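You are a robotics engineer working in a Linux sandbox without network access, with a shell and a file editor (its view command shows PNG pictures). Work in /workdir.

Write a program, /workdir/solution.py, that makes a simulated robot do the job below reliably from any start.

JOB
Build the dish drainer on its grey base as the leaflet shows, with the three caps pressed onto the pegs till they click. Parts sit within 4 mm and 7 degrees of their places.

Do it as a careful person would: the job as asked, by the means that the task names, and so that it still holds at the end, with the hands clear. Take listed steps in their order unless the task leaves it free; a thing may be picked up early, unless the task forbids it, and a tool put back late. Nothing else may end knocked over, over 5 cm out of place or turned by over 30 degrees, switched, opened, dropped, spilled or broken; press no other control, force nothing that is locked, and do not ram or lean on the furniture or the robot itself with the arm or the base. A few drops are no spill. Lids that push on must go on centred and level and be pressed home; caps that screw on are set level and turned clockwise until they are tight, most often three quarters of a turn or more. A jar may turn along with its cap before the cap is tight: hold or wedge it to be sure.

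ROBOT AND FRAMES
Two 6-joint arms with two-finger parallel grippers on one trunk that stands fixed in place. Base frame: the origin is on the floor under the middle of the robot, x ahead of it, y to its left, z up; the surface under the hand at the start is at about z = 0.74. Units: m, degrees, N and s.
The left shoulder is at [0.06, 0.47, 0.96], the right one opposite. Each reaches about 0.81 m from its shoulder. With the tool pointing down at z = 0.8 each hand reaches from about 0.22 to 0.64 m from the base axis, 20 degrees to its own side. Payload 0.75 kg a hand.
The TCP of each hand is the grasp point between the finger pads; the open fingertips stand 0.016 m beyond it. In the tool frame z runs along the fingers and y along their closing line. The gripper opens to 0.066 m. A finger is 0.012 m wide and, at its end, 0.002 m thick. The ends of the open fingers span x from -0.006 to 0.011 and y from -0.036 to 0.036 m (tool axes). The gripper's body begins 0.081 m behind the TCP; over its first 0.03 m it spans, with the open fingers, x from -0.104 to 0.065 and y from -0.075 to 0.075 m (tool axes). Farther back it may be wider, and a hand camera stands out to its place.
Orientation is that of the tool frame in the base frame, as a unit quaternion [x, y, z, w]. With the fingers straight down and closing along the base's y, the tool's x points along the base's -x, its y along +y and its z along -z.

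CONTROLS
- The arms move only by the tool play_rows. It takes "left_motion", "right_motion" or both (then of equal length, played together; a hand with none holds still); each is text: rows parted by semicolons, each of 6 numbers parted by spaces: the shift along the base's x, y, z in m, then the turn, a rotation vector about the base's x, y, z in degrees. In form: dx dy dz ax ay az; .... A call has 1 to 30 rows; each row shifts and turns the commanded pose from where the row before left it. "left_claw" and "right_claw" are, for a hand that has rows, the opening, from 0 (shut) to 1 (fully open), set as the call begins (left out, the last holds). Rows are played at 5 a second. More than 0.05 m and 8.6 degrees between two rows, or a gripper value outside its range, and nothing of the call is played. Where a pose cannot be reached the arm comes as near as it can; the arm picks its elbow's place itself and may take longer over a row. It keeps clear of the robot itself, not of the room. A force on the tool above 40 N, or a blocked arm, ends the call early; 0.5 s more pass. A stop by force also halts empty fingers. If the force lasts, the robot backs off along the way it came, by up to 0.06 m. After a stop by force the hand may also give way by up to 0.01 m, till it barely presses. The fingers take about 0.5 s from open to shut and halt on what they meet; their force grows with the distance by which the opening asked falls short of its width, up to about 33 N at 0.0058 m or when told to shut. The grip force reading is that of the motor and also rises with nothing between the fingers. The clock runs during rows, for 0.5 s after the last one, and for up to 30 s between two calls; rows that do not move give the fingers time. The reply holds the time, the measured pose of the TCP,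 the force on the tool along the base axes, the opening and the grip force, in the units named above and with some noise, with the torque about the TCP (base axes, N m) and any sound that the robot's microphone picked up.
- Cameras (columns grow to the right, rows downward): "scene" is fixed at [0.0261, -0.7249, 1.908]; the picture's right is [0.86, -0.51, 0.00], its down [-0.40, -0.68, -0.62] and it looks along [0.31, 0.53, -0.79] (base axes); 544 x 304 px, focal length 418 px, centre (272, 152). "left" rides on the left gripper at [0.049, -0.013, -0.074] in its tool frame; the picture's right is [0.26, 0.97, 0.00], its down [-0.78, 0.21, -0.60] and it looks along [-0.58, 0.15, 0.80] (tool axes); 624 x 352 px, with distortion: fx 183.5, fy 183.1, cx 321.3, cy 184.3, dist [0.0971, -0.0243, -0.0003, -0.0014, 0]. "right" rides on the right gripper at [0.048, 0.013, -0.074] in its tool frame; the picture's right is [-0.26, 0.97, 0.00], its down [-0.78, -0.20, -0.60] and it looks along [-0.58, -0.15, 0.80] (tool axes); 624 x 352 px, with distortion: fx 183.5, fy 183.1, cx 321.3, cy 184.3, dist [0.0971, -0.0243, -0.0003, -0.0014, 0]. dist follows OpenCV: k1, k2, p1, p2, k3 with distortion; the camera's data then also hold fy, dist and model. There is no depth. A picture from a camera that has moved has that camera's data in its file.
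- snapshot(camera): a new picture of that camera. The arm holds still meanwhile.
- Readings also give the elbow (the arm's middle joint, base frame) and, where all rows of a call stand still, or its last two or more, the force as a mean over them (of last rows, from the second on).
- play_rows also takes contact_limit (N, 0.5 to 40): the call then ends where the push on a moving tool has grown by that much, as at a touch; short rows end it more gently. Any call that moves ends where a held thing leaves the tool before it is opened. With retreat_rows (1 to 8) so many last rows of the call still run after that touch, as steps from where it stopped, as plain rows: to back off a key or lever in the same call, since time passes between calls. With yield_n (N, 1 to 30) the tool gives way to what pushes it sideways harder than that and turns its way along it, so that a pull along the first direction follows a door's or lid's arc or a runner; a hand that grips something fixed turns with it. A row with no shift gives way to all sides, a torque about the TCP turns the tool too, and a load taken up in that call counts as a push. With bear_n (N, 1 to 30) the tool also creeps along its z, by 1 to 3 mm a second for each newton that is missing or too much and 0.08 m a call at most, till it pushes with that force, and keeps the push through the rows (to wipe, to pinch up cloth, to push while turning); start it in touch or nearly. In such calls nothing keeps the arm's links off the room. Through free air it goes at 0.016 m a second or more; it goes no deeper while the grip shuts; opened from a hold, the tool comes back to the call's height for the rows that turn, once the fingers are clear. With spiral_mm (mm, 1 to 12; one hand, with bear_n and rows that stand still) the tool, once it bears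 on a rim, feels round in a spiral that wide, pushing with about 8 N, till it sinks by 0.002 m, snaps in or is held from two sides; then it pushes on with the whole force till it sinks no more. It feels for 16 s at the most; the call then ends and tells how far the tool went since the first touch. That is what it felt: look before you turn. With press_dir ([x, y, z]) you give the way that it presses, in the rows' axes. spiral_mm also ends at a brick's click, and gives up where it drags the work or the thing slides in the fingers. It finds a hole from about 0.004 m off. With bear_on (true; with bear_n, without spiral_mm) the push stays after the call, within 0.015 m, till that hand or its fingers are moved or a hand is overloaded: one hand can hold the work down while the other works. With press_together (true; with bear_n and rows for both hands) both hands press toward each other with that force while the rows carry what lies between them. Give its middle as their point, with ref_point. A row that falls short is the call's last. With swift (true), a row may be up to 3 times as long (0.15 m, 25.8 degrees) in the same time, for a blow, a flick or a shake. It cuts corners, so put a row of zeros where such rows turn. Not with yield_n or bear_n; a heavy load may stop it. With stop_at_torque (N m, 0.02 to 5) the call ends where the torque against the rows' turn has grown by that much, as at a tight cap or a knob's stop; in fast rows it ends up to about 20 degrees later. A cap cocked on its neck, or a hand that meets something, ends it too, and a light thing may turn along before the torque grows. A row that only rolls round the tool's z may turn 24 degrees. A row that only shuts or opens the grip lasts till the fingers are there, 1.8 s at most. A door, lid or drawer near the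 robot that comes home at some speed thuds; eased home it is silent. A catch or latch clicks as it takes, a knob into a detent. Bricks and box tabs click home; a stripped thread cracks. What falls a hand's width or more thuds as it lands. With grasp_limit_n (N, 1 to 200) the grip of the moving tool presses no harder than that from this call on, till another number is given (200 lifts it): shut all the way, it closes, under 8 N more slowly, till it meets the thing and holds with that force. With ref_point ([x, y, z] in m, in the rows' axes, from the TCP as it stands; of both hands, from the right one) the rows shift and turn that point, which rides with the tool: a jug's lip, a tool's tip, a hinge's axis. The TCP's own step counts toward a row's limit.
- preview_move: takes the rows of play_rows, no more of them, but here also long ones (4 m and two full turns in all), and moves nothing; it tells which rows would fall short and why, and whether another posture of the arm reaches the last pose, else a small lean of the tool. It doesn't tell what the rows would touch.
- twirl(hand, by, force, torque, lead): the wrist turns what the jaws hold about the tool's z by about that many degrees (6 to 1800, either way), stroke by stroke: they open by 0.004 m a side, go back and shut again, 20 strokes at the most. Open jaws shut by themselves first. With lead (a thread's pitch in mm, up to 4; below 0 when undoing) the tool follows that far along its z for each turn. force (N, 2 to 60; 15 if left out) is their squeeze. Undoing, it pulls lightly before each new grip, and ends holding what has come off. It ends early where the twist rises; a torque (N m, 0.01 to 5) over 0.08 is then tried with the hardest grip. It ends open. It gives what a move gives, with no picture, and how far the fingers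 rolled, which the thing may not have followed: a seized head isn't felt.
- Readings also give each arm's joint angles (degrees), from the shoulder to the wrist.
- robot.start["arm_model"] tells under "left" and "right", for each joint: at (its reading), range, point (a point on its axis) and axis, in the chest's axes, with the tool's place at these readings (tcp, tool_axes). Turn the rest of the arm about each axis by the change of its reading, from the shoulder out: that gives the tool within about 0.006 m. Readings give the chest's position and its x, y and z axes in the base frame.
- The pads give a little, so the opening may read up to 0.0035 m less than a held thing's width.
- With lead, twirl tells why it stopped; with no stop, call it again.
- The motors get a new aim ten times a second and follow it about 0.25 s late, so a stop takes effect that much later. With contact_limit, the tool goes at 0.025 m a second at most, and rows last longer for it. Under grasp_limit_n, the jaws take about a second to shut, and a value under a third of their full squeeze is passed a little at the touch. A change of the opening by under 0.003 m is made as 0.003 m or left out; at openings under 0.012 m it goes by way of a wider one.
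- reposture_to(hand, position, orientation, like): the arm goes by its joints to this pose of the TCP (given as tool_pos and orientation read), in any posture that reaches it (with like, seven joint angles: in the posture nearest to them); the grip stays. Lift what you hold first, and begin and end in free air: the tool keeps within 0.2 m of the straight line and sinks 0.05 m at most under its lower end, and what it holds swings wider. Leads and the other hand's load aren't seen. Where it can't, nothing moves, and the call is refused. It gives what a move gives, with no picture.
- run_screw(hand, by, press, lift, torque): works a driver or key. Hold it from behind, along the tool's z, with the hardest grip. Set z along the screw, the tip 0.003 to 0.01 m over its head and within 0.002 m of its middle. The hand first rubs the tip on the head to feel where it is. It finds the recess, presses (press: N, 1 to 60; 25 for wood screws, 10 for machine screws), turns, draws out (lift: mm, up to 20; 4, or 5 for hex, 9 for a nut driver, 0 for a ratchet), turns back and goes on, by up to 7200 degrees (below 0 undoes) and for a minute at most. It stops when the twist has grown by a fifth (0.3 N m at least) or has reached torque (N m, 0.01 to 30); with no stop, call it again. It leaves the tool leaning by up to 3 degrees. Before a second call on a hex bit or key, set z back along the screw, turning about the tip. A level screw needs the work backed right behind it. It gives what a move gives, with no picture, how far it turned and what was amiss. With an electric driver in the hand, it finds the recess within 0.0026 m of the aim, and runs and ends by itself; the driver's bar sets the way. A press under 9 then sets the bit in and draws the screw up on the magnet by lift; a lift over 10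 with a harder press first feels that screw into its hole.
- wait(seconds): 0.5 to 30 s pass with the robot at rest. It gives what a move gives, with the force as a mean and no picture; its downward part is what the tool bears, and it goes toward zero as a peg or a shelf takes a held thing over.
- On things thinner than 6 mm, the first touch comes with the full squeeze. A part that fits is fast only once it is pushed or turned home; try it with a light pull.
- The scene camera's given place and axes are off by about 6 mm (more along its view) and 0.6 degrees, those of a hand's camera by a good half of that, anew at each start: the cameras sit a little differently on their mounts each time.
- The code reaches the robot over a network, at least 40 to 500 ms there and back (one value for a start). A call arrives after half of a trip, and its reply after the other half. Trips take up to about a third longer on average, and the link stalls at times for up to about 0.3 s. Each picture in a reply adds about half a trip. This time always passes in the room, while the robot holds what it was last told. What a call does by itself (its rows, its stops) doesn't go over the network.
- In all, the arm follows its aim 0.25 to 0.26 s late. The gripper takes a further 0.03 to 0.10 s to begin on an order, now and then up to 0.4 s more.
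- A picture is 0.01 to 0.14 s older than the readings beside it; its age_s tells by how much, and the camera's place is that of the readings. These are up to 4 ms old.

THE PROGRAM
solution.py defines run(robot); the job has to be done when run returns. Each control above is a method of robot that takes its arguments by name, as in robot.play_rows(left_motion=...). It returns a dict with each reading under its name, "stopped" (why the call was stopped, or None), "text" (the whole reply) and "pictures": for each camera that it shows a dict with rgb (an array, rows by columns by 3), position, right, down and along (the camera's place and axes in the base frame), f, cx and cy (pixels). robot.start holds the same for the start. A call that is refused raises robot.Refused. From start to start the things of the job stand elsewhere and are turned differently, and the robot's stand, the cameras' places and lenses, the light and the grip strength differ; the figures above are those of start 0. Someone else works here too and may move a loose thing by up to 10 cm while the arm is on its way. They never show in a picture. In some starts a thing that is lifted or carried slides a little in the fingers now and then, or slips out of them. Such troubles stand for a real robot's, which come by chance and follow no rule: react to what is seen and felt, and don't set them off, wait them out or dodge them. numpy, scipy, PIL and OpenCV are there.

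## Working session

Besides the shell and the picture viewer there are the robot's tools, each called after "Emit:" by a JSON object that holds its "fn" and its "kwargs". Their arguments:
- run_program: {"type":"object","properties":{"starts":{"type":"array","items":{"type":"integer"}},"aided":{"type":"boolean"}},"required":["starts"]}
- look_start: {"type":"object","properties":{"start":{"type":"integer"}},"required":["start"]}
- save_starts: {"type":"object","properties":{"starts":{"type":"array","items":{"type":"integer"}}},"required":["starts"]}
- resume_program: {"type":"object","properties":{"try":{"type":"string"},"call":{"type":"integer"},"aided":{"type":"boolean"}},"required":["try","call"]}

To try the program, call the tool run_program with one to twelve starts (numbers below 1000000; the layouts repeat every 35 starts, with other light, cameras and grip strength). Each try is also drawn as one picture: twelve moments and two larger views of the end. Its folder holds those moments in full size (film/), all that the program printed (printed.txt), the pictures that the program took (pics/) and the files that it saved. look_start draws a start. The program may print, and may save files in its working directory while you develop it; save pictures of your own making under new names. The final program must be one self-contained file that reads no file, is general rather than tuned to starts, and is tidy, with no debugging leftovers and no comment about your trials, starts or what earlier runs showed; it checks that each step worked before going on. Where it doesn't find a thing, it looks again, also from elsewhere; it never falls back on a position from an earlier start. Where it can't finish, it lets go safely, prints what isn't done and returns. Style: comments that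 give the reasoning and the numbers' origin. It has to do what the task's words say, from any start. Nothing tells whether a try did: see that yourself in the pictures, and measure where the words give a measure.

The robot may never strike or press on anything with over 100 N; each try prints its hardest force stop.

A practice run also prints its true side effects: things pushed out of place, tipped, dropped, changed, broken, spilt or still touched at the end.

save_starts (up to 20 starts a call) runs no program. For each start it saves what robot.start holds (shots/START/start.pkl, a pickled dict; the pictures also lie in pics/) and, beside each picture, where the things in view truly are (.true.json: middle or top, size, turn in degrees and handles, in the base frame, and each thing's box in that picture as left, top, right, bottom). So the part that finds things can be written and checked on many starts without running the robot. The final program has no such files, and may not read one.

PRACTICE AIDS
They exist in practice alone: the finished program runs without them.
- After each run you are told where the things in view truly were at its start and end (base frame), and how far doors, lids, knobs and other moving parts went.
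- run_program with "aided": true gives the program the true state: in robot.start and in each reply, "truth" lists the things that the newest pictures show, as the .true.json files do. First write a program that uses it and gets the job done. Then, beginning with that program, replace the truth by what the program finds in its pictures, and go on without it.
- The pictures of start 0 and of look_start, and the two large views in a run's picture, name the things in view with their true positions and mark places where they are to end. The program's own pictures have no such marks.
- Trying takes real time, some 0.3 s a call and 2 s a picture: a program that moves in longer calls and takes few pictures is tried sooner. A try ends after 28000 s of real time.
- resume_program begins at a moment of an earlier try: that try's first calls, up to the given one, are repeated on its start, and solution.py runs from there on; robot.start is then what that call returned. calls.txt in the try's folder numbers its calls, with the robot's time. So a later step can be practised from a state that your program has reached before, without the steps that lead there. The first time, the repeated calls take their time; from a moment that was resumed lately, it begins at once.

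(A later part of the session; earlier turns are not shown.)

```bash
cd /workdir; cat src/e_kin.py src/f_world.py
```

```text
# ----------------------------------------------------------------------------
# The arms' geometry, as the arm model in robot.start gives it. The six angles
# are: heading, shoulder, elbow, forearm roll, wrist bend and hand roll.
# ----------------------------------------------------------------------------
SHOULDER = {"left": np.array([0.06, 0.47, 0.96]), "right": np.array([0.06, -0.47, 0.96])}
UPPER_ARM, FOREARM, HAND_LENGTH = np.array([0.06, 0.0, 0.3]), 0.3, 0.1997
JOINT_AXES = np.eye(3)[[2, 1, 1, 0, 1, 0]]
TOOL_AXES = np.array([[0.0, 0, 1], [0, 1, 0], [-1, 0, 0]])
JOINT_LOW = np.array([-175, -104, 2, -175, -105, -175]) * DEG
JOINT_HIGH = np.array([175, 70, 178, 175, 126, 175]) * DEG


def forward(hand, q):
    """The tool's pose, and a point on each joint's axis with that axis."""
    R, p, points, axes = np.eye(3), SHOULDER[hand], [], []
    links = (np.zeros(3), UPPER_ARM, np.zeros(3), (FOREARM, 0, 0), np.zeros(3), (HAND_LENGTH, 0, 0))
    for axis, angle, link in zip(JOINT_AXES, q - np.array([0, 0, np.pi / 2, 0, 0, 0]), links):
        points.append(p)
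        axes.append(R @ axis)
        R = R @ rot(axis * angle)
        p = p + R @ link
    return pose(R @ TOOL_AXES, p), np.array(points), np.array(axes)


def jacobian(hand, q):
    """Shift of the TCP and turn of the tool, in base axes, for a turn of each joint."""
    T, points, axes = forward(hand, q)
    return np.c_[np.cross(axes, T[:3, 3] - points), axes].T


def wrist_distance(hand, T):
    return np.linalg.norm(T[:3, 3] - HAND_LENGTH * T[:3, 2] - SHOULDER[hand])


def inverse(hand, T, near=None):
    """The angles with the elbow up; the arm is stretched toward what it cannot reach. The wrist may bend
    either way: the one is taken that leaves the forearm's roll nearest to that of 'near', or to zero."""
    w = T[:3, 3] - HAND_LENGTH * T[:3, 2] - SHOULDER[hand]
    a, d = np.linalg.norm(UPPER_ARM), np.linalg.norm(w)
    at_shoulder = np.arccos(np.clip((a * a + d * d - FOREARM ** 2) / (2 * a * d), -1, 1))
    at_elbow = np.arccos(np.clip((d * d - a * a - FOREARM ** 2) / (2 * a * FOREARM), -1, 1))
    crank = np.arctan2(UPPER_ARM[0], UPPER_ARM[2])
    q = [np.arctan2(w[1], w[0]), np.arctan2(np.hypot(*w[:2]), w[2]) - at_shoulder - crank, at_elbow + crank]
    R = (rot(UP * q[0]) @ rot([0, q[1] + q[2] - np.pi / 2, 0])).T @ T[:3, :3] @ TOOL_AXES.T
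    roll, bend, spin = np.arctan2(R[1, 0], -R[2, 0]), np.arccos(np.clip(R[0, 0], -1, 1)), np.arctan2(R[0, 1], R[0, 2])
    if abs(wrap(roll - (0 if near is None else near[3]))) > np.pi / 2:
        roll, bend, spin = wrap(roll + np.pi), -bend, wrap(spin + np.pi)
    return np.r_[q, roll, bend, spin]


def refine(hand, q, T):
    """Angles near q that fit the pose T: a pose is read finer (0.03 mm, 0.04 degrees) than they are (0.03 degrees)."""
    now, weight = forward(hand, q)[0], 1 / np.repeat([0.03 * MM, 0.04 * DEG], 3)
    J = jacobian(hand, q) * weight[:, None]
    error = np.r_[T[:3, 3] - now[:3, 3], rotvec(T[:3, :3] @ now[:3, :3].T)] * weight
    return q + np.linalg.solve(J.T @ J + np.eye(6) / (0.1 * DEG) ** 2, J.T @ error)


# ----------------------------------------------------------------------------
# What is known: the poses of the parts and the errors of both arms, with one
# covariance over all of them (an iterated Kalman filter on the edges seen).
# ----------------------------------------------------------------------------
TABLE_Z = 0.74


def sigma(x, y, z, rx, ry, rz):
    """Six standard deviations, given in mm and degrees."""
    return np.array([x * MM, y * MM, z * MM, rx * DEG, ry * DEG, rz * DEG])


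def level(xy, yaw):
    """The uncertainty of a thing that is known to stand flat."""
    return sigma(xy, xy, 0.15, 0.05, 0.05, yaw)


def adjoint(T):
    """Takes a twist in the frame T to the frame of T's parent."""
    R, (x, y, z) = T[:3, :3], T[:3, 3]
    return np.block([[R, np.array([[0, -z, y], [z, 0, -x], [-y, x, 0]]) @ R], [np.zeros((3, 3)), R]])


def finger_solids(gap, camera):
    """Both fingers, for Picture.hide; 'camera' is given in their tool's frame."""
    return [(planes, shift(0, -gap / 2) @ np.diag([1, side, 1, 1]) @ camera) for side in (1, -1) for planes in FINGER]


class Hand:
    """Where a hand truly is. The task puts it some millimetres and degrees off its readings; an offset for
    each joint and for the arm's base explains that to 0.5 mm and 0.08 degrees, and 'slack' holds the rest."""
    SLACK = sigma(0.5, 0.5, 0.5, 0.08, 0.08, 0.08)

    def __init__(self, world, name, start):
        self.world, self.name = world, name
        model = start["arm_model"][name]
        read = pose(Rotation.from_matrix(np.array(model["tool_axes"]).T).as_matrix(),
                    np.add(model["tcp"], start["chest position"]))
        self.given_mount = inv(read) @ Picture(start["pictures"][name]).given
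        self.tool = Node(name + " tool", read)
        self.base = world.add(Node(name + " base", shift(*SHOULDER[name])), sigma(4, 4, 3, 0.3, 0.3, 0.3))
        self.offsets = world.add(Angles(name + " offsets", np.zeros(6)), np.array([1.3, 0.7, 0.8, 3, 1.5, 1.5]) * DEG)
        self.slack = world.add(Node(name + " slack", np.eye(4)), self.SLACK)
        self.camera = world.add(Node(name + " camera", self.given_mount, self.tool), sigma(2, 2, 3.5, 0.25, 0.25, 0.25))
        self.q, self.gap = inverse(name, read), start[name + "_finger_gap"]
        self.last_seen = read

    def tool_at(self, q):
        return self.base.T @ shift(*-SHOULDER[self.name]) @ forward(self.name, q + self.offsets.T)[0] @ self.slack.T

    def nominal(self, T):
        """The true pose T as an arm without errors in base and slack would have to take it."""
        return shift(*SHOULDER[self.name]) @ inv(self.base.T) @ T @ inv(self.slack.T)

    def angles_for(self, T, near=None):
        return inverse(self.name, self.nominal(T), near) - self.offsets.T

    def sensitivity(self, q):
        """The tool's own twist for a change of the base, of the offsets and of the slack."""
        true_q = q + self.offsets.T
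        R = forward(self.name, true_q)[0][:3, :3]
        return {self.base: adjoint(inv(self.tool.T) @ self.base.T),
                self.offsets: np.kron(np.eye(2), R.T) @ jacobian(self.name, true_q), self.slack: np.eye(6)}

    def forget_slack(self):
        """The slack holds for one neighbourhood: it fades over 0.15 m or 40 degrees."""
        way = untwist(inv(self.last_seen) @ self.tool.T)
        keep = np.exp(-np.linalg.norm(way[:3]) / 0.15 - np.linalg.norm(way[3:]) / (40 * DEG) - 0.03)
        self.slack.T = twist(keep * untwist(self.slack.T))
        self.world.loosen(self.slack, self.SLACK * np.sqrt(1 - keep ** 2), keep)
        self.last_seen = self.tool.T


class World:
    def __init__(self):
        self.index, self.P, self.hands, self.bodies = {}, np.zeros((0, 0)), {}, []

    def add(self, node, spread):
        self.index[node] = len(self.index)
        self.P = np.pad(self.P, (0, 6))
        self.loosen(node, spread)
        return node

    def add_body(self, name, kind, T, spread):
        self.bodies.append(self.add(Node(name, T, None, kind), spread))
        return self.bodies[-1]

    def block(self, node):
        return slice(6 * self.index[node], 6 * self.index[node] + 6)

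    def loosen(self, node, spread, keep=1.0, axes=None):
        """Adds uncertainty, along the node's own axes or those of the frame 'axes' (given in the node's frame)."""
        b = self.block(node)
        self.P[b] *= keep
        self.P[:, b] *= keep
        A = np.eye(6) if axes is None else adjoint(axes)
        self.P[b, b] += A @ np.diag(np.square(spread)) @ A.T

    def put(self, node, T, spread, parent=None, axes=None):
        """Starts the node afresh at T under 'parent'."""
        node.T, node.parent = T, parent
        self.loosen(node, spread, 0.0, axes)

    def spread(self, node):
        return np.sqrt(np.diag(self.P)[self.block(node)])

    def save(self):
        return {node: (node.T, node.parent) for node in self.index}, self.P.copy()

    def restore(self, saved):
        for node, (T, parent) in saved[0].items():
            node.T, node.parent = T, parent
        self.P[:len(saved[1]), :len(saved[1])] = saved[1]
        self.pose_hands()

    def shift_from(self, saved, x):
        for node, i in self.index.items():
            node.T = node.moved(saved[0][node][0], x[6 * i:6 * i + 6])

    def pose_hands(self, picture=None):
        """Sets the hands as they stood for that picture, or as they stand now."""
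        for name, hand in self.hands.items():
            hand.tool.T = hand.tool_at(hand.q if picture is None else picture.angles[name])

    def take(self, hand, data):
        """Makes a picture ready for use."""
        picture = Picture(data)
        hand.q = refine(hand.name, hand.q, picture.given @ inv(hand.given_mount))
        picture.hand, picture.gap = hand, hand.gap
        picture.angles = {name: h.q.copy() for name, h in self.hands.items()}
        self.pose_hands()
        hand.forget_slack()
        self.pose_hands()
        self.prepare(picture)
        return picture

    def prepare(self, picture):
        hand = picture.hand
        C = hand.camera.world()
        picture.free[:] = True
        picture.hide(finger_solids(picture.gap, hand.camera.T), 4 + int(2.5 * self.spread(hand.camera)[:2].max() / MM))
        for other in self.hands.values():
            seen_from = inv(other.tool.T) @ C
            if other is not hand and np.linalg.norm(seen_from[:3, 3]) < 0.55:
                picture.hide(finger_solids(other.gap, seen_from) + [(planes, seen_from) for planes in PALM], 4)
        rays = picture.coarse_rays() @ C[:3, :3].T
        x, y, _ = (C[:3, 3] + rays * ((TABLE_Z - C[2, 3]) / np.minimum(rays[:, 2:], -1e-3))).T
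        picture.classify(picture.full_size((np.abs(x - 0.52) < 0.24) & (np.abs(y) < 0.6)) > 0)

    def rows(self, outline):
        """How far each edge point moves along its normal with each of the unknowns."""
        hands = list(self.hands.values())
        columns = {**self.index, **{hand.tool: len(self.index) + i for i, hand in enumerate(hands)}}
        J = outline.jacobian(columns)
        for hand in hands:
            of_tool = J[:, 6 * columns[hand.tool]:6 * columns[hand.tool] + 6]
            if of_tool.any():
                for node, M in hand.sensitivity(outline.picture.angles[hand.name]).items():
                    J[:, self.block(node)] += of_tool @ M
        return J[:, :len(self.P)]

    def outline(self, picture, bodies):
        self.pose_hands(picture)
        outline = Outline(picture, picture.hand.camera, bodies, self.bodies)
        outline.locate()
        return outline

    def blur(self, J, P=None):
        """How unsure each point's place is, in pixels."""
        return np.sqrt(np.maximum(((J @ (self.P if P is None else P)) * J).sum(1), 0))

    def scan(self, pictures, bodies):
        """Where the expectation is too vague for the nearest edge to be the right one: tries many poses
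        within it against all edges near by, and draws the next ones round the best."""
        views = []
        for picture in pictures:
            o = self.outline(picture, bodies)
            if len(o.P) > 5:
                J = self.rows(o)
                s, score, _ = o.evidence(np.clip(3 * self.blur(J).max(), 3, 45))
                views.append((J, s[0], score * (o.weight * ~o.creases())[:, None]))
        if not views:
            return np.zeros(len(self.P))
        values, vectors = np.linalg.eigh(self.P)
        root = vectors * np.sqrt(np.maximum(values, 0))
        _, reach, ways = np.linalg.svd(np.vstack([v[0] for v in views]) @ root, full_matrices=False)
        basis = root @ ways[:8].T
        scale = reach[0] / np.sqrt(sum(len(v[0]) for v in views))
        random, mean, spread = np.random.default_rng(0), np.zeros(basis.shape[1]), np.eye(basis.shape[1])
        for width in np.geomspace(max(scale / 4, 0.7), 0.7, 5):
            z = random.multivariate_normal(mean, spread, 1200)
            z[0] = mean
            total = -0.15 * (z ** 2).sum(1)
            for J, first, score in views:
                wide = ndimage.gaussian_filter1d(ndimage.maximum_filter1d(score, int(2 * width) | 1, axis=1), width, axis=1)
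                at = np.rint(2 * (z @ (J @ basis).T - first)).astype(int)
                total += np.pad(wide, ((0, 0), (1, 1)))[np.arange(len(J)), np.clip(at + 1, 0, wide.shape[1] + 1)].sum(1)
            best = z[np.argsort(-total)[:40]]
            mean = best[0]
            spread = (best - mean).T @ (best - mean) / len(best) + 1e-6 * np.eye(len(mean))
        return basis @ mean

    def fit(self, pictures, bodies, scan=False):
        """Takes the bodies' edges in. Returns for each body how much of it shows, and which share of that fits."""
        saved, eye = self.save(), np.eye(len(self.P))
        x = self.scan(pictures, bodies) if scan else np.zeros(len(eye))
        self.shift_from(saved, x)
        H, outlines, widest = np.zeros_like(eye), [], 6.0 if scan else 14.0
        for narrowing in range(6):
            outlines = [o for o in (self.outline(p, bodies) for p in pictures) if len(o.P) > 2]
            for o in outlines:
                self.pose_hands(o.picture)
                o.reach = np.clip(3 * self.blur(self.rows(o)) + 1.5, 2, max(widest, 2))
                o.match(o.reach)
            for iteration in range(3):
                H, g = np.zeros_like(eye), np.zeros(len(eye))
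                for o in outlines:
                    self.pose_hands(o.picture)
                    o.locate()
                    J, e, c = self.rows(o), o.residual(), np.maximum(o.reach / (2 + 1.5 * iteration), 0.45)
                    w = o.strength * o.weight / (c * (1 + (e / c) ** 2)) ** 2 * np.where(o.creases(), 0.15 * (o.reach < 3), 1)
                    H += J.T @ (J * w[:, None])
                    g += J.T @ (w * e)
                x = np.linalg.solve(eye + self.P @ H, self.P @ (g + H @ x))
                self.shift_from(saved, x)
            widest = 0.55 * max((np.percentile(o.reach, 90) for o in outlines), default=0)
            if widest < 1.2 and narrowing:
                break
        self.P = np.linalg.solve(eye + self.P @ H, self.P)
        self.P = (self.P + self.P.T) / 2
        shown, fitting = np.zeros((2, len(bodies)))
        for o in outlines:
            self.pose_hands(o.picture)
            o.locate()
            weight = o.weight * ~o.creases()
            shown += np.bincount(o.owner, weight, len(bodies))
            fitting += np.bincount(o.owner, weight * (np.abs(o.residual()) < 0.9) * (o.strength > 0.12), len(bodies))
        self.outlines = outlines
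        self.pose_hands()
        return {body: (n, k / max(n, 1e-6)) for body, n, k in zip(bodies, shown, fitting)}

    def fit_mount(self, hand, pictures):
        """Finds the camera's place on the hand from the open fingers. In the mean of several pictures
        they stay sharp while the background blurs."""
        grey = cv2.GaussianBlur(np.mean([p.rgb.mean(2) for p in pictures], 0), (0, 0), 0.6)
        lens, edges = pictures[0], np.repeat(FINGER_EDGES, (4, 14, 14), 0)
        along = np.r_[np.linspace(0.2, 0.8, 4), np.linspace(0.08, 0.92, 14), np.linspace(0.08, 0.92, 14)][:, None]
        points = edges[:, 0] + along * (edges[:, 1] - edges[:, 0]) + (0, lens.gap / 2, 0)
        points, ahead = (np.vstack([p, p * (1, -1, 1)]) for p in (points, points + 0.001 * (edges[:, 1] - edges[:, 0])))
        side = np.repeat([1, -1], len(edges))[:, None]
        b, saved = self.block(hand.camera), self.save()

        def pixels(x, which=points):
            return lens.project(apply(inv(saved[0][hand.camera][0] @ twist(x)), which))[0]

        def contrast(uv, normal):
            """How much lighter it is just outside the finger than just inside."""
            out, inside = ((uv + k * normal).astype(np.float32) for k in (0.5, -0.5))
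            return np.maximum(cv2.remap(grey, out[..., 0], out[..., 1], cv2.INTER_LINEAR)
                              - cv2.remap(grey, inside[..., 0], inside[..., 1], cv2.INTER_LINEAR), 0)

        x, H, eye = np.zeros(len(self.P)), np.zeros_like(self.P), np.eye(len(self.P))
        normal = unit(pixels(x[b], ahead) - pixels(x[b]))[:, ::-1] * (-1, 1) * side
        # A millimetre is 2.5 px this close, so the search begins on a grid over three sigmas.
        grid = np.array(list(itertools.product(np.arange(-7, 7.1, 0.7), np.arange(-7, 7.1, 0.7), np.arange(-10, 11, 2)))) * MM
        seen = lens.project((apply(inv(hand.camera.T), points) - grid[:, None]).reshape(-1, 3))[0].reshape(len(grid), -1, 2)
        rise = contrast(seen, 3 * normal)
        x[b][:3] = grid[np.argmax((rise / (rise + 25)).sum(1))]
        for reach in (4, 3, 2, 2):
            uv = pixels(x[b])
            s = np.arange(-2 * reach - 1, 2 * reach + 2) / 2
            rise = contrast(uv[:, None] + s[:, None] * normal[:, None], normal[:, None])
            best = np.argmax((rise * np.exp(-0.5 * (s / reach) ** 2))[:, 1:-1], 1) + 1
            lo, top, hi = (rise[np.arange(len(best)), best + i] for i in (-1, 0, 1))
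            goal = uv + (s[best] + np.clip(0.25 * (lo - hi) / np.minimum(lo - 2 * top + hi, -1e-6), -0.5, 0.5))[:, None] * normal
            J = np.stack([((pixels(x[b] + 1e-6 * d) - uv) * normal).sum(1) * 1e6 for d in np.eye(6)], 1)
            for iteration in range(3):
                e, c = ((goal - pixels(x[b])) * normal).sum(1), max(0.5, reach / (2 + 1.5 * iteration))
                w = 0.2 * top / (top + 8) / (c * (1 + (e / c) ** 2)) ** 2
                H[b, b], g = J.T @ (J * w[:, None]), np.zeros(len(x))
                g[b] = J.T @ (w * e)
                x = np.linalg.solve(eye + self.P @ H, self.P @ (g + H @ x))
        share = np.mean(np.abs(e) < 0.8)
        if share > 0.7:
            self.shift_from(saved, x)
            self.P = np.linalg.solve(eye + self.P @ H, self.P)
            self.pose_hands()
        return share
```

```bash
cd /workdir; cat src/g_arm.py dev/harness.py dev/x.py dev/e1.py dev/e2.py dev/replay.py tools.py tmp/base.py dev/build.py
```

```text
# ----------------------------------------------------------------------------
# Driving an arm. Each joint is a spring with dry friction: its command has to
# lead it by the sag under its load, plus a band of play toward where it goes.
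# ----------------------------------------------------------------------------
GIVE = np.array([0.2, 0.14, 0.15, 0.4, 0.4, 0.8]) * DEG     # turn of each joint per N m
REACH = 0.586           # shoulder to wrist; the straight arm's 0.606 leaves no room to steer
FULL_GAP = 0.066
STILL = np.array([0.03, 0.04, 0.06, 0.1, 0.08, 0.15]) * DEG    # not worth a move: each is some 0.3 mm at the tool


class Stopped(Exception):
    """A move ended early."""


def weight_torques(hand, q):
    """What the links' weights (0.8, 0.7 and 0.8 kg explain the sag) do to the joints."""
    T, points, axes = forward(hand, q)
    masses = ((1, (points[1] + points[2]) / 2, 0.8), (2, (points[2] + points[4]) / 2, 0.7), (3, points[4] + 0.09 * T[:3, 2], 0.8))
    return np.array([sum(9.81 * m * axes[j] @ np.cross(UP, at - points[j]) for link, at, m in masses if link >= j)
                     for j in range(3)] + [0, 0, 0])


class Arm(Hand):
    def __init__(self, world, name, robot):
        super().__init__(world, name, robot.start)
        self.robot = robot
        self.read(robot.start)
        self.claw, self.wide = 1.0, np.zeros(6)
        self.lose_command()

    def read(self, reply):
        name, mirror = self.name, -1 if self.name == "left" else 1
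        angles = np.delete(reply[name + "_joint angles"], 2) * DEG * (mirror, 1, 1, mirror, 1, mirror)
        self.q = refine(name, angles, pose(Rotation.from_quat(reply[name + "_orientation"]).as_matrix(), reply[name + "_tool_pos"]))
        self.gap, self.force = reply[name + "_finger_gap"], np.array(reply[name + "_contact_force"])
        self.tool.T = self.tool_at(self.q)

    def sag_and_play(self, q):
        """The shoulder's friction grows with its load; the bands were measured in small steps to and fro."""
        load = weight_torques(self.name, q)
        return -GIVE * load, np.array([0.3, 0.11 * abs(load[1]) + 0.03, 0.58, 0.1, 0.1, 0.36]) * DEG + self.wide

    def lose_command(self):
        """At the start and after a stop the command is not known exactly."""
        self.bias, self.side = np.zeros(6), np.zeros(6)
        self.command = forward(self.name, self.q + self.sag_and_play(self.q)[0])[0]

    def lead(self):
        return refine(self.name, refine(self.name, self.q, self.command), self.command) - self.q

    def play(self, commands, still=0, **options):
        """Takes the command through these poses, in rows that stay under the limits of 0.05 m and 8.6 degrees."""
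        rows = []
        for T in commands:
            step = np.r_[T[:3, 3] - self.command[:3, 3], rotvec(T[:3, :3] @ self.command[:3, :3].T) / DEG]
            n = 1 + int(max(np.linalg.norm(step[:3]) / 0.049, np.linalg.norm(step[3:]) / 8.5))
            rows += [step / n] * n
            self.command = T
        rows += [np.zeros(6)] * still
        for i in range(0, len(rows), 30):
            text = ";".join(" ".join("%.6f" % v for v in row) for row in rows[i:i + 30])
            reply = self.robot.play_rows(**{self.name + "_motion": text, self.name + "_claw": self.claw}, **options)
            for arm in self.world.hands.values():
                arm.read(reply)
            if reply["stopped"] or "out of reach" in reply["text"]:
                self.lose_command()
                raise Stopped(reply["stopped"] or "out of reach")
        return reply

    def follow(self, path, still=0, learn=True):
        """Takes the joints through these readings. In free air, what is left of the lead is learnt as bias."""
        before, last, side, commands = self.q, self.q.copy(), self.side.copy(), []
        for q in path:
            moving = np.abs(q - last) > STILL
            side[moving], last[moving] = np.sign(q - last)[moving], q[moving]
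            sag, play = self.sag_and_play(q)
            commands.append(forward(self.name, last + sag + self.bias + play * side)[0])
        self.play(commands, still)
        self.side = side
        if learn:
            short = (last - self.q) * (last != before)
            far = np.abs(last - before).max() > 8 * DEG
            self.bias += short * (0.6 if far else np.array([0.4, 0.4, 0.35, 0.25, 0.25, 0.25]))
            self.wide += short * side * (0.03 if far else 0.08)

    def line(self, T, step=0.02, still=0, learn=True):
        """Straight to the true pose T."""
        A = self.tool_at(self.q)
        way, turn = T[:3, 3] - A[:3, 3], rotvec(T[:3, :3] @ A[:3, :3].T)
        n = 1 + int(max(np.linalg.norm(way) / step, np.linalg.norm(turn) / (6 * DEG)))
        poses = [pose(rot(turn * s) @ A[:3, :3], A[:3, 3] + way * s) for s in np.arange(1, n + 1) / n]
        self.follow(list(itertools.accumulate(poses, lambda q, P: self.angles_for(P, q), initial=self.q))[1:], still, learn)

    def miss(self, T, lever=0.05):
        way = untwist(inv(T) @ self.tool_at(self.q))
        return np.linalg.norm(way[:3]) + lever * np.linalg.norm(way[3:])

    def settle(self, T, within=0.7 * MM, step=0.02):
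        """The motors' aims come in steps of about 0.5 mm at the tool, so there is no coming nearer than that."""
        for _ in range(4):
            self.line(T, step)
            if self.miss(T) < within:
                break

    def pull_in(self, T):
        """T, drawn level toward the shoulder as far as it is out of reach."""
        N = self.nominal(T)
        w = N[:3, 3] - HAND_LENGTH * N[:3, 2] - SHOULDER[self.name]
        over = np.hypot(*w[:2]) - np.sqrt(max(REACH ** 2 - w[2] ** 2, 0.01))
        return shift(*-unit(w[:2]) * max(over, 0)) @ T

    def swing(self, T):
        """Through free air by the joints, never lower than the lower end."""
        a, b, A = self.q, self.angles_for(T), self.tool_at(self.q)
        n = 1 + int(max(np.linalg.norm(T[:3, 3] - A[:3, 3]) / 0.035, np.abs(b - a).max() / (6 * DEG)))
        path = []
        for s in np.arange(1, n) / n:
            P = self.tool_at(a + s * (b - a))
            lift = max(A[2, 3] + s * (T[2, 3] - A[2, 3]) - P[2, 3], 0)
            path.append(self.angles_for(self.pull_in(shift(0, 0, lift) @ P), a + s * (b - a)))
        self.follow(path + [b])

    def grip(self, gap, rows=3):
        self.claw = float(np.clip(gap / FULL_GAP, 0, 1))
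        self.play([], rows)

    def look(self):
        return self.world.take(self, self.robot.snapshot(camera=self.name)["pictures"][self.name])


# ---- development harness ----
import pickle, os, time, base64
np.set_printoptions(suppress=True, linewidth=200, precision=2)
U = np.r_[[1000] * 3, [1 / DEG] * 3]
DOWN = np.diag([-1.0, 1, -1])
class Rec:
    def __init__(s, robot, n=0):
        s.r, s.start, s.Refused, s.n, s.log, s.pics, s.truth = robot, robot.start, robot.Refused, n, [], 0, []
    def __getattr__(s, name):
        def call(**kw):
            r = getattr(s.r, name)(**kw); s.n += 1; s.last = r
            if name == 'snapshot': s.pics += 1
            if r.get('truth'): s.truth = r['truth']
            s.log.append((s.n, name, kw, {k: v for k, v in r.items() if k != 'pictures'}))
            return r
        return call
def dump(w, extra=None):
    d = dict(P=w.P, nodes=[(n.name, n.kind, n.T, n.parent.name if n.parent else None, {k: v for k, v in vars(n).items() if k not in ('name', 'kind', 'T', 'parent', 'shape') and not isinstance(v, Node)}) for n in w.index],
             arms={h: {k: v for k, v in vars(a).items() if isinstance(v, (np.ndarray, float, int))} for h, a in w.hands.items()}, extra=extra)
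    return pickle.loads(pickle.dumps(d))
def load(w, d):
    for name, kind, T, parent, more in d['nodes'][len(w.index):]: w.add_body(name, kind, T, np.zeros(6))
    by = {n.name: n for n in list(w.index) + [a.tool for a in w.hands.values()]}
    for n, (name, kind, T, parent, more) in zip(w.index, d['nodes']): n.T, n.parent = T, by.get(parent); vars(n).update(more)
    w.P = d['P']
    for h, a in w.hands.items(): vars(a).update(d['arms'][h])
    w.pose_hands()
    return d['extra']
def ori(yaw, tilt=0, roll=0): return rot(UP * yaw * DEG) @ rot([roll * DEG, 0, 0]) @ rot([0, -tilt * DEG, 0]) @ DOWN
def view(a, target, dist, yaw=None, tilt=15):
    target = np.array(target, float)
    if yaw is None: yaw = np.arctan2(*(target - SHOULDER[a.name])[1::-1]) / DEG
    R = ori(yaw, tilt); d = unit(np.array([-.3, .15 if a.name == 'left' else -.15, .94]))
    return a.pull_in(pose(R, target - R @ (a.camera.T[:3, 3] + d * dist)))
class X:
    def __init__(s, robot, s0, ck=None):
        if ck:
            d = pickle.load(open('/workdir/runs/%s/%s.pkl' % ck, 'rb')); now = robot.start
            r = s.r = Rec(robot, d['extra']); r.start = pickle.load(open('/workdir/shots/%d/start.pkl' % s0, 'rb'))
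        else: r = s.r = Rec(robot)
        w = s.w = World(); w.hands = {h: Arm(w, h, r) for h in HANDS}; s.L, s.R = w.hands.values()
        if ck: load(w, d)
        else:
            for i, (k, T) in enumerate(pickle.load(open('/workdir/dev/lay.pkl', 'rb'))[s0]):
                w.add_body(k + str(i), k, T, level(1.5, .7) if k not in ('hoop', 'peg') else sigma(.7, .7, .5, 1.5, 1.5, 1))
        s.B = {k: [b for b in w.bodies if b.kind == k] for k in SHAPES}; s.tray = s.B['tray'][0]
    def ck(s, name):
        pickle.dump(dump(s.w, s.r.n), open(name + '.pkl', 'wb')); pickle.dump(s.r.log, open('log.pkl', 'wb')); print('CK', name, s.r.n, 't', s.r.last.get('t'))
    def near(s, p, rng=.33):
        return [b for b in s.w.bodies if np.linalg.norm(b.place() - p.hand.camera.place()) < rng + np.abs(b.shape.high).max() * .7]
    def see(s, a, focus=None, scan=False, tag=''):
        p = a.look(); T0 = a.camera.world(); F0 = focus.world() if focus else None
        r = s.w.fit([p], s.near(p, .5 if scan else .33), scan=scan)
        cv2.imwrite('v%03d_%s.jpg' % (s.r.n, tag), DRAW(s.w.outlines[0]) if s.w.outlines else p.rgb[..., ::-1])
        print('   see', s.r.n, a.name[0], tag, 'cam', (untwist(inv(T0) @ a.camera.world()) * U).round(1), *(['obj', (untwist(inv(F0) @ focus.world()) * U).round(1), '%d/%.2f' % r.get(focus, (0, 0))] if focus else []))
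        return p
    def calibrate(s):
        c = s.tray.place()
        for a, sg in ((s.R, -1), (s.L, 1)): a.swing(pose(ori(-sg * 20), (.28, sg * .36, 1.03)))
        for a, sg in ((s.R, -1), (s.L, 1)):
            P = []
            for d, yaw, tilt in (((-.03, sg * .33), 0, 15), ((-.03, sg * .2), -sg * 70, 10), ((-.05, sg * .05), -sg * 20, 25), ((-.05, sg * .02), -sg * 90, 25)):
                a.swing(view(a, c + (*d, 0), .34, yaw, tilt)); P.append(a.look())
            print('mount', s.w.fit_mount(a, P))
            for n, p in enumerate(P):
                s.w.pose_hands(p); s.w.prepare(p); r = s.w.fit([p], [b for b in s.w.bodies if b.kind in ('tray', 'holder', 'hoop rail', 'peg rail', 'bearer')], scan=True)
                print('  ', ' '.join('%s %d/%.2f' % (b.name, *v) for b, v in r.items() if v[0] > 15))
            s.park(a)
    def park(s, a):
        sg = 1 if a is s.L else -1
        s.rise(a); a.swing(pose(ori(-sg * 20), (.28, sg * .40, 1.03)))
    def rise(s, a, z=.93):
        T = a.tool_at(a.q)
        if T[2, 3] < z - .002: a.line(a.pull_in(shift(0, 0, z - T[2, 3]) @ T), .03)
    def over(s, a, T, z=.93):
        s.rise(a, z); a.swing(a.pull_in(shift(0, 0, z - T[2, 3]) @ T))
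    def say(s, a, tag, T=None):
        print('  ', tag, s.r.n, *(['miss', (np.r_[a.tool_at(a.q)[:3, 3] - T[:3, 3], rotvec(a.tool_at(a.q)[:3, :3] @ T[:3, :3].T)] * U).round(1)] if T is not None else []), 'F', a.force, 'gap', a.gap, 'lead', (a.lead() / DEG).round(2), [l for l in s.r.last['text'].split('\n') if not l.startswith(('left_', 'right_', 'chest', 't:')) and 'joints allow' not in l] or '')
    def pick(s, a, b, G, gap, z=.93, up=.05, lift=.04):
        a.claw = gap / FULL_GAP; print('PICK', a.name, b.name, 'reach %.3f' % wrist_distance(a.name, b.world() @ G))
        s.over(a, b.world() @ G, z); a.line(a.pull_in(shift(0, 0, up) @ b.world() @ G), .03); s.see(a, b, tag='pre')
        a.settle(shift(0, 0, .004) @ b.world() @ G); s.see(a, b, tag='at'); a.settle(b.world() @ G); s.say(a, 'at', b.world() @ G)
        a.grip(0); s.say(a, 'shut', b.world() @ G)
        T = inv(a.tool.T) @ b.world(); c = apply(T, G[:3, 3]); T = shift(0, -c[1], 0) @ T
        if b.kind != 'tray':
            s.w.put(b, T, sigma(.7, .3, .7, 1 if b.kind in('hoop','cap') else .4, 1.5, .4), a.tool, inv(T))
            a.line(a.pull_in(shift(0, 0, lift) @ a.tool.T), .015); s.see(a, b, tag='held')
    def aim(s, a, b, goal): return goal @ inv(b.T)
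    def hover(s, a, b, goal, h, z=.93, observer=None):
        print('PLACE', b.name, 'reach %.3f' % wrist_distance(a.name, s.aim(a, b, goal())))
        s.over(a, s.aim(a, b, goal()), z); a.settle(a.pull_in(s.aim(a, b, shift(0, 0, h + .004) @ goal())))
        s.w.loosen(b, sigma(.3, .1, .3, .1, .3, .1), axes=inv(b.T)); s.see(a, b, tag='hover')
        if observer is not None:
            o = s.R if a is s.L else s.L
            s.over(o, observer(o)); o.line(observer(o), .03); s.see(o, b, tag='obs')
        T = s.aim(a, b, shift(0, 0, h) @ goal()); a.settle(T); s.say(a, 'hover', T); s.see(a, b, tag='hover2')
        print('   rel', (untwist(inv(goal()) @ b.world()) * U).round(1))
    def sink(s, a, b, goal, beyond=.003):
        T = s.aim(a, b, goal()); a.line(shift(0, 0, -beyond) @ T, .004, learn=False); s.say(a, 'sunk', T)
    def release(s, a, b, gap, goal, up=.05):
        a.grip(gap); s.say(a, 'open'); T = b.world(); s.w.put(b, goal(), sigma(1, 1, 1.5, 1, 1, 1))
        a.line(a.pull_in(shift(0, 0, up) @ a.tool.T), .015); s.see(a, b, tag='done'); print('   END rel', (untwist(inv(goal()) @ b.world()) * U).round(1))
def DRAW(o, k=2):
    im = cv2.resize(o.picture.rgb.astype(np.uint8)[..., ::-1], None, fx=k, fy=k, interpolation=cv2.INTER_CUBIC)
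    for uv, e, st in zip(o.uv, o.residual(), o.strength):
        cv2.circle(im, tuple(np.rint(((uv + .5) * k - .5) * 16).astype(int)), 10, (255, 0, 255) if st < .15 else (0, 255, 0) if abs(e) < .7 else (0, 0, 255), -1, cv2.LINE_AA, 4)
    return im
def face(b, direction):
    """body-frame yaw (0/180) whose x points along direction"""
    return 0 if b.world()[:3, 0] @ direction > 0 else 180
def rot4(deg): return flat(0, 0, deg * DEG)
def run(robot):
    x = X(robot, START, CK)
    try: main(x, x.w, x.L, x.R, x.tray)
    finally: pickle.dump(x.r.log, open('log.pkl', 'wb'))
def regrip(x, a, b, k=1.):
    T = b.T; x.w.loosen(b, sigma(.5, .2, .5, 1.5, 1., .2) * k, axes=inv(T))
def feet(b, goal): return (apply(inv(goal) @ b.world(), [(-.038, 0, 0), (.038, 0, 0)]) - [(-.038, 0, 0), (.038, 0, 0)]).ravel().round(4) * 1000
START, CK = 4, ('013_start4', 'drv')
REACH = .596
def main(x, w, L, R, tray):
    b = x.B['hoop'][0]; rails = sorted(x.B['hoop rail'], key=lambda b: b.place()[0])
    def goal(i=0, depth=.0, dx=0, dy=0):
        A, B = (apply(r.world(), (i * .048, 0, .028)) for r in rails)
        return flat(*((A + B) / 2)[:2], np.arctan2(*(B - A)[1::-1]), .785 - depth) @ shift(dx * MM, dy * MM)
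    G = pose(ori(0, 12, 12), (0, 0, .0925))
    x.pick(R, b, G, .03, z=.97); x.over(R, x.aim(R, b, goal()), 1.)
    for n, (dx, dy) in enumerate(((0, 0), (0, 1), (0, -1), (1, 0), (-1, 0), (0, 2), (0, -2), (2, 0), (-2, 0), (0, 3), (3, 0))):
        R.line(x.aim(R, b, goal(depth=-.03, dx=22)), .02); regrip(x, R, b); x.see(R, b, True, 'show')
        if n == 0: x.ck('shown')
        R.line(x.aim(R, b, goal(depth=-.010, dx=dx, dy=dy)), .02)
        R.line(x.aim(R, b, goal(depth=-.006, dx=dx, dy=dy)), .02)
        if n == 0: x.see(R, b, tag='hover')
        R.line(x.aim(R, b, goal(depth=-.002, dx=dx, dy=dy)), .02); f0 = feet(b, goal())
        R.line(x.aim(R, b, goal(depth=.006, dx=dx, dy=dy)), .002, learn=False); f1 = feet(b, goal())
        print('PECK', dx, dy, f0, f1, R.force)
        if n == 0 and f1[2] < -3:
            for d in (.012, .018, .024, .028):
                R.line(x.aim(R, b, goal(depth=d)), .003, learn=False); print('  deeper', d, feet(b, goal()), R.force)
        R.line(shift(0, 0, .008 - feet(b, goal())[2] * MM) @ R.tool.T, .004, learn=False)
def run(robot):
    x = X(robot, 4); w, L, R = x.w, x.L, x.R
    for a in (R, L): x.park(a)
    rng = np.random.default_rng(0); out = []
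    while len(out) < 260:
        T = pose(rot(heading(rng.uniform(0, 6.28)) * rng.uniform(0, 55) * DEG) @ ori(rng.uniform(-180, 180)), (rng.uniform(.15, .5), rng.uniform(-.05, .7), rng.uniform(.76, 1.0)))
        q = inverse('left', T)
        if wrist_distance('left', T) > .597 or abs(q[5]) > 172 * DEG: continue
        C = L.command; q0 = inverse('left', C); rows = []
        for s in np.arange(1, 31) / 30:
            P = forward('left', q0 + s * (q - q0))[0]
            rows.append(np.r_[P[:3, 3] - C[:3, 3], rotvec(P[:3, :3] @ C[:3, :3].T) / DEG]); C = P
        r = robot.preview_move(left_motion=";".join(" ".join("%.6f" % v for v in row) for row in rows))
        out.append((T, q, r['text']))
    pickle.dump(out, open('pre.pkl', 'wb'))
import sys,glob,os; sys.path.insert(0,'/workdir'); os.chdir('/workdir')
for f in sorted(glob.glob('/workdir/src/[a-y]_*.py'))+['dev/harness.py']: exec(compile(open(f).read(),f,'exec'))
from tools import *
def picture_data(f):
    d=json.load(open(f.replace('.png','.json'))); d['rgb']=cv2.imread(f)[...,::-1].copy(); return d
class Replay:
    class Refused(Exception): pass
    class End(BaseException): pass
    def __init__(s,run,start=None):
        s.log=pickle.load(open(f'/workdir/runs/{run}/log.pkl','rb')); s.i=0; s.start=start
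        n=sum(l[1]=='snapshot' for l in s.log)
        s.files=sorted([f for f in glob.glob(f'/workdir/runs/{run}/pics/*.png') if '/000_' not in f],key=lambda f:int(f.split('/')[-1].split('_')[0]))[-n:]
    def __getattr__(s,name):
        def call(**kw):
            while True:
                if s.i>=len(s.log): raise Replay.End()
                n,what,k,r=s.log[s.i]
                if what==name or what=='snapshot': break
                s.i+=1; s.skipped(r)
            if what!=name: return s.prev
            s.i+=1; r=dict(r)
            if name=='snapshot': r['pictures']={k['camera']:picture_data(s.files.pop(0))}
            else: s.prev=r
            return r
        return call
    def skipped(s,r): pass
import cv2,numpy as np,json,pickle,glob,os
def up(src,dst,k=3,box=None):
    im=cv2.imread(src)
    if box: im=im[box[1]:box[3],box[0]:box[2]]
    cv2.imwrite(dst,cv2.resize(im,None,fx=k,fy=k,interpolation=cv2.INTER_CUBIC))
def sheet(files,dst,cols=2,k=1,box=None,label=True):
    ims=[]
    for f in files:
        im=cv2.imread(f) if isinstance(f,str) else f
        if box: im=im[box[1]:box[3],box[0]:box[2]]
        if k!=1: im=cv2.resize(im,None,fx=k,fy=k,interpolation=cv2.INTER_CUBIC)
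        im=im.copy()
        if label and isinstance(f,str): cv2.putText(im,'/'.join(f.split('/')[-3:]).replace('/pics',''),(3,12),0,0.4,(0,255,255),1)
        ims.append(im)
    h=max(i.shape[0] for i in ims);w=max(i.shape[1] for i in ims)
    rows=(len(ims)+cols-1)//cols
    S=np.zeros((rows*h,cols*w,3),np.uint8)
    for n,i in enumerate(ims): S[n//cols*h:n//cols*h+i.shape[0],n%cols*w:n%cols*w+i.shape[1]]=i
    cv2.imwrite(dst,S)
def grid(f,k=3,box=(0,0,624,352),gam=1.0,step=20):
    im=cv2.imread(f) if isinstance(f,str) else f
    im=(255*(im/255.)**gam).astype(np.uint8)[box[1]:box[3],box[0]:box[2]]
    im=cv2.resize(im,None,fx=k,fy=k,interpolation=cv2.INTER_CUBIC)
    for x in range(-(-box[0]//step)*step,box[2],step):
        X=int((x-box[0]+.5)*k); cv2.putText(im,str(x),(X-12,10),0,.35,(0,255,255),1)
        for y in range(-(-box[1]//step)*step,box[3],step):
            Y=int((y-box[1]+.5)*k); cv2.circle(im,(X,Y),1,(0,0,255),-1); cv2.putText(im,str(y),(0,Y+4),0,.35,(0,255,255),1)
    return im
def draw(o,k=2,base=None,res=True):
    im=cv2.resize(o.picture.rgb.astype(np.uint8)[...,::-1],None,fx=k,fy=k,interpolation=cv2.INTER_CUBIC) if base is None else base
    if len(o.P)==0: return im
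    o.locate()
    r=o.residual() if res and hasattr(o,'goal') else np.zeros(len(o.P)); st=o.strength if res and hasattr(o,'goal') else np.ones(len(o.P))
    for uv,n,e,s in zip(o.uv,o.normal,r,st):
        p=tuple(np.rint(((uv+.5)*k-.5)*16).astype(int))
        cv2.circle(im,p,10,(255,0,255) if s<.15 else (0,255,0) if abs(e)<.7 else (0,0,255),-1,cv2.LINE_AA,4)
    return im
import sys,glob,os; sys.path.insert(0,'/workdir'); os.chdir('/workdir')
for f in sorted(glob.glob('/workdir/src/[a-y]_*.py')): exec(compile(open(f).read(),f,'exec'))
from tools import *
import time
np.set_printoptions(suppress=True,linewidth=200,precision=2)
U=np.r_[[1000]*3,[1/DEG]*3]
KIND={'drainer base':'tray','notched bearer':'bearer','plate hoop':'hoop','glass peg':'peg','cutlery cup':'cup','peg cap':'cap','hoop holder':'holder'}
def toolpose(st,h): return pose(Rotation.from_quat(st[h+'_orientation']).as_matrix(),st[h+'_tool_pos'])
def truth_bodies(things):
    return [Node(k,flat(*t['centre'][:2],(t['yaw']+(90 if k in('bearer','hoop') else 0))*DEG,t['foot_top_z'][0]),kind=k) for t in things for k in [KIND.get(t['name'],t['name'])]]
def scene(s):
    T={}
    for c in ('scene','left','right'):
        for t in json.load(open(f'shots/{s%35}/pics/000_{c}.true.json'))['things']: T[(t['name'],tuple(t['centre']))]=t
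    B=[b for b in truth_bodies(T.values()) if b.kind!='holder']
    hp=np.mean([b.place() for b in B if b.kind=='hoop'],0); y=yaw_of([b for b in B if b.kind=='hoop'][0].T)-90*DEG
    B.append(Node('holder',flat(hp[0],hp[1],y,.74)@shift(0,-.028,0),kind='holder'))
    return B
import sys,glob,pickle
sys.path.insert(0,'/workdir')
src=''.join(open(f).read() for f in sorted(glob.glob('/workdir/src/[a-y]_*.py')))
for f in sys.argv[1:]: src+=open(f).read()
open('/workdir/solution.py','w').write(src)
compile(src,'solution.py','exec'); print(len(src.splitlines()),'lines')
```

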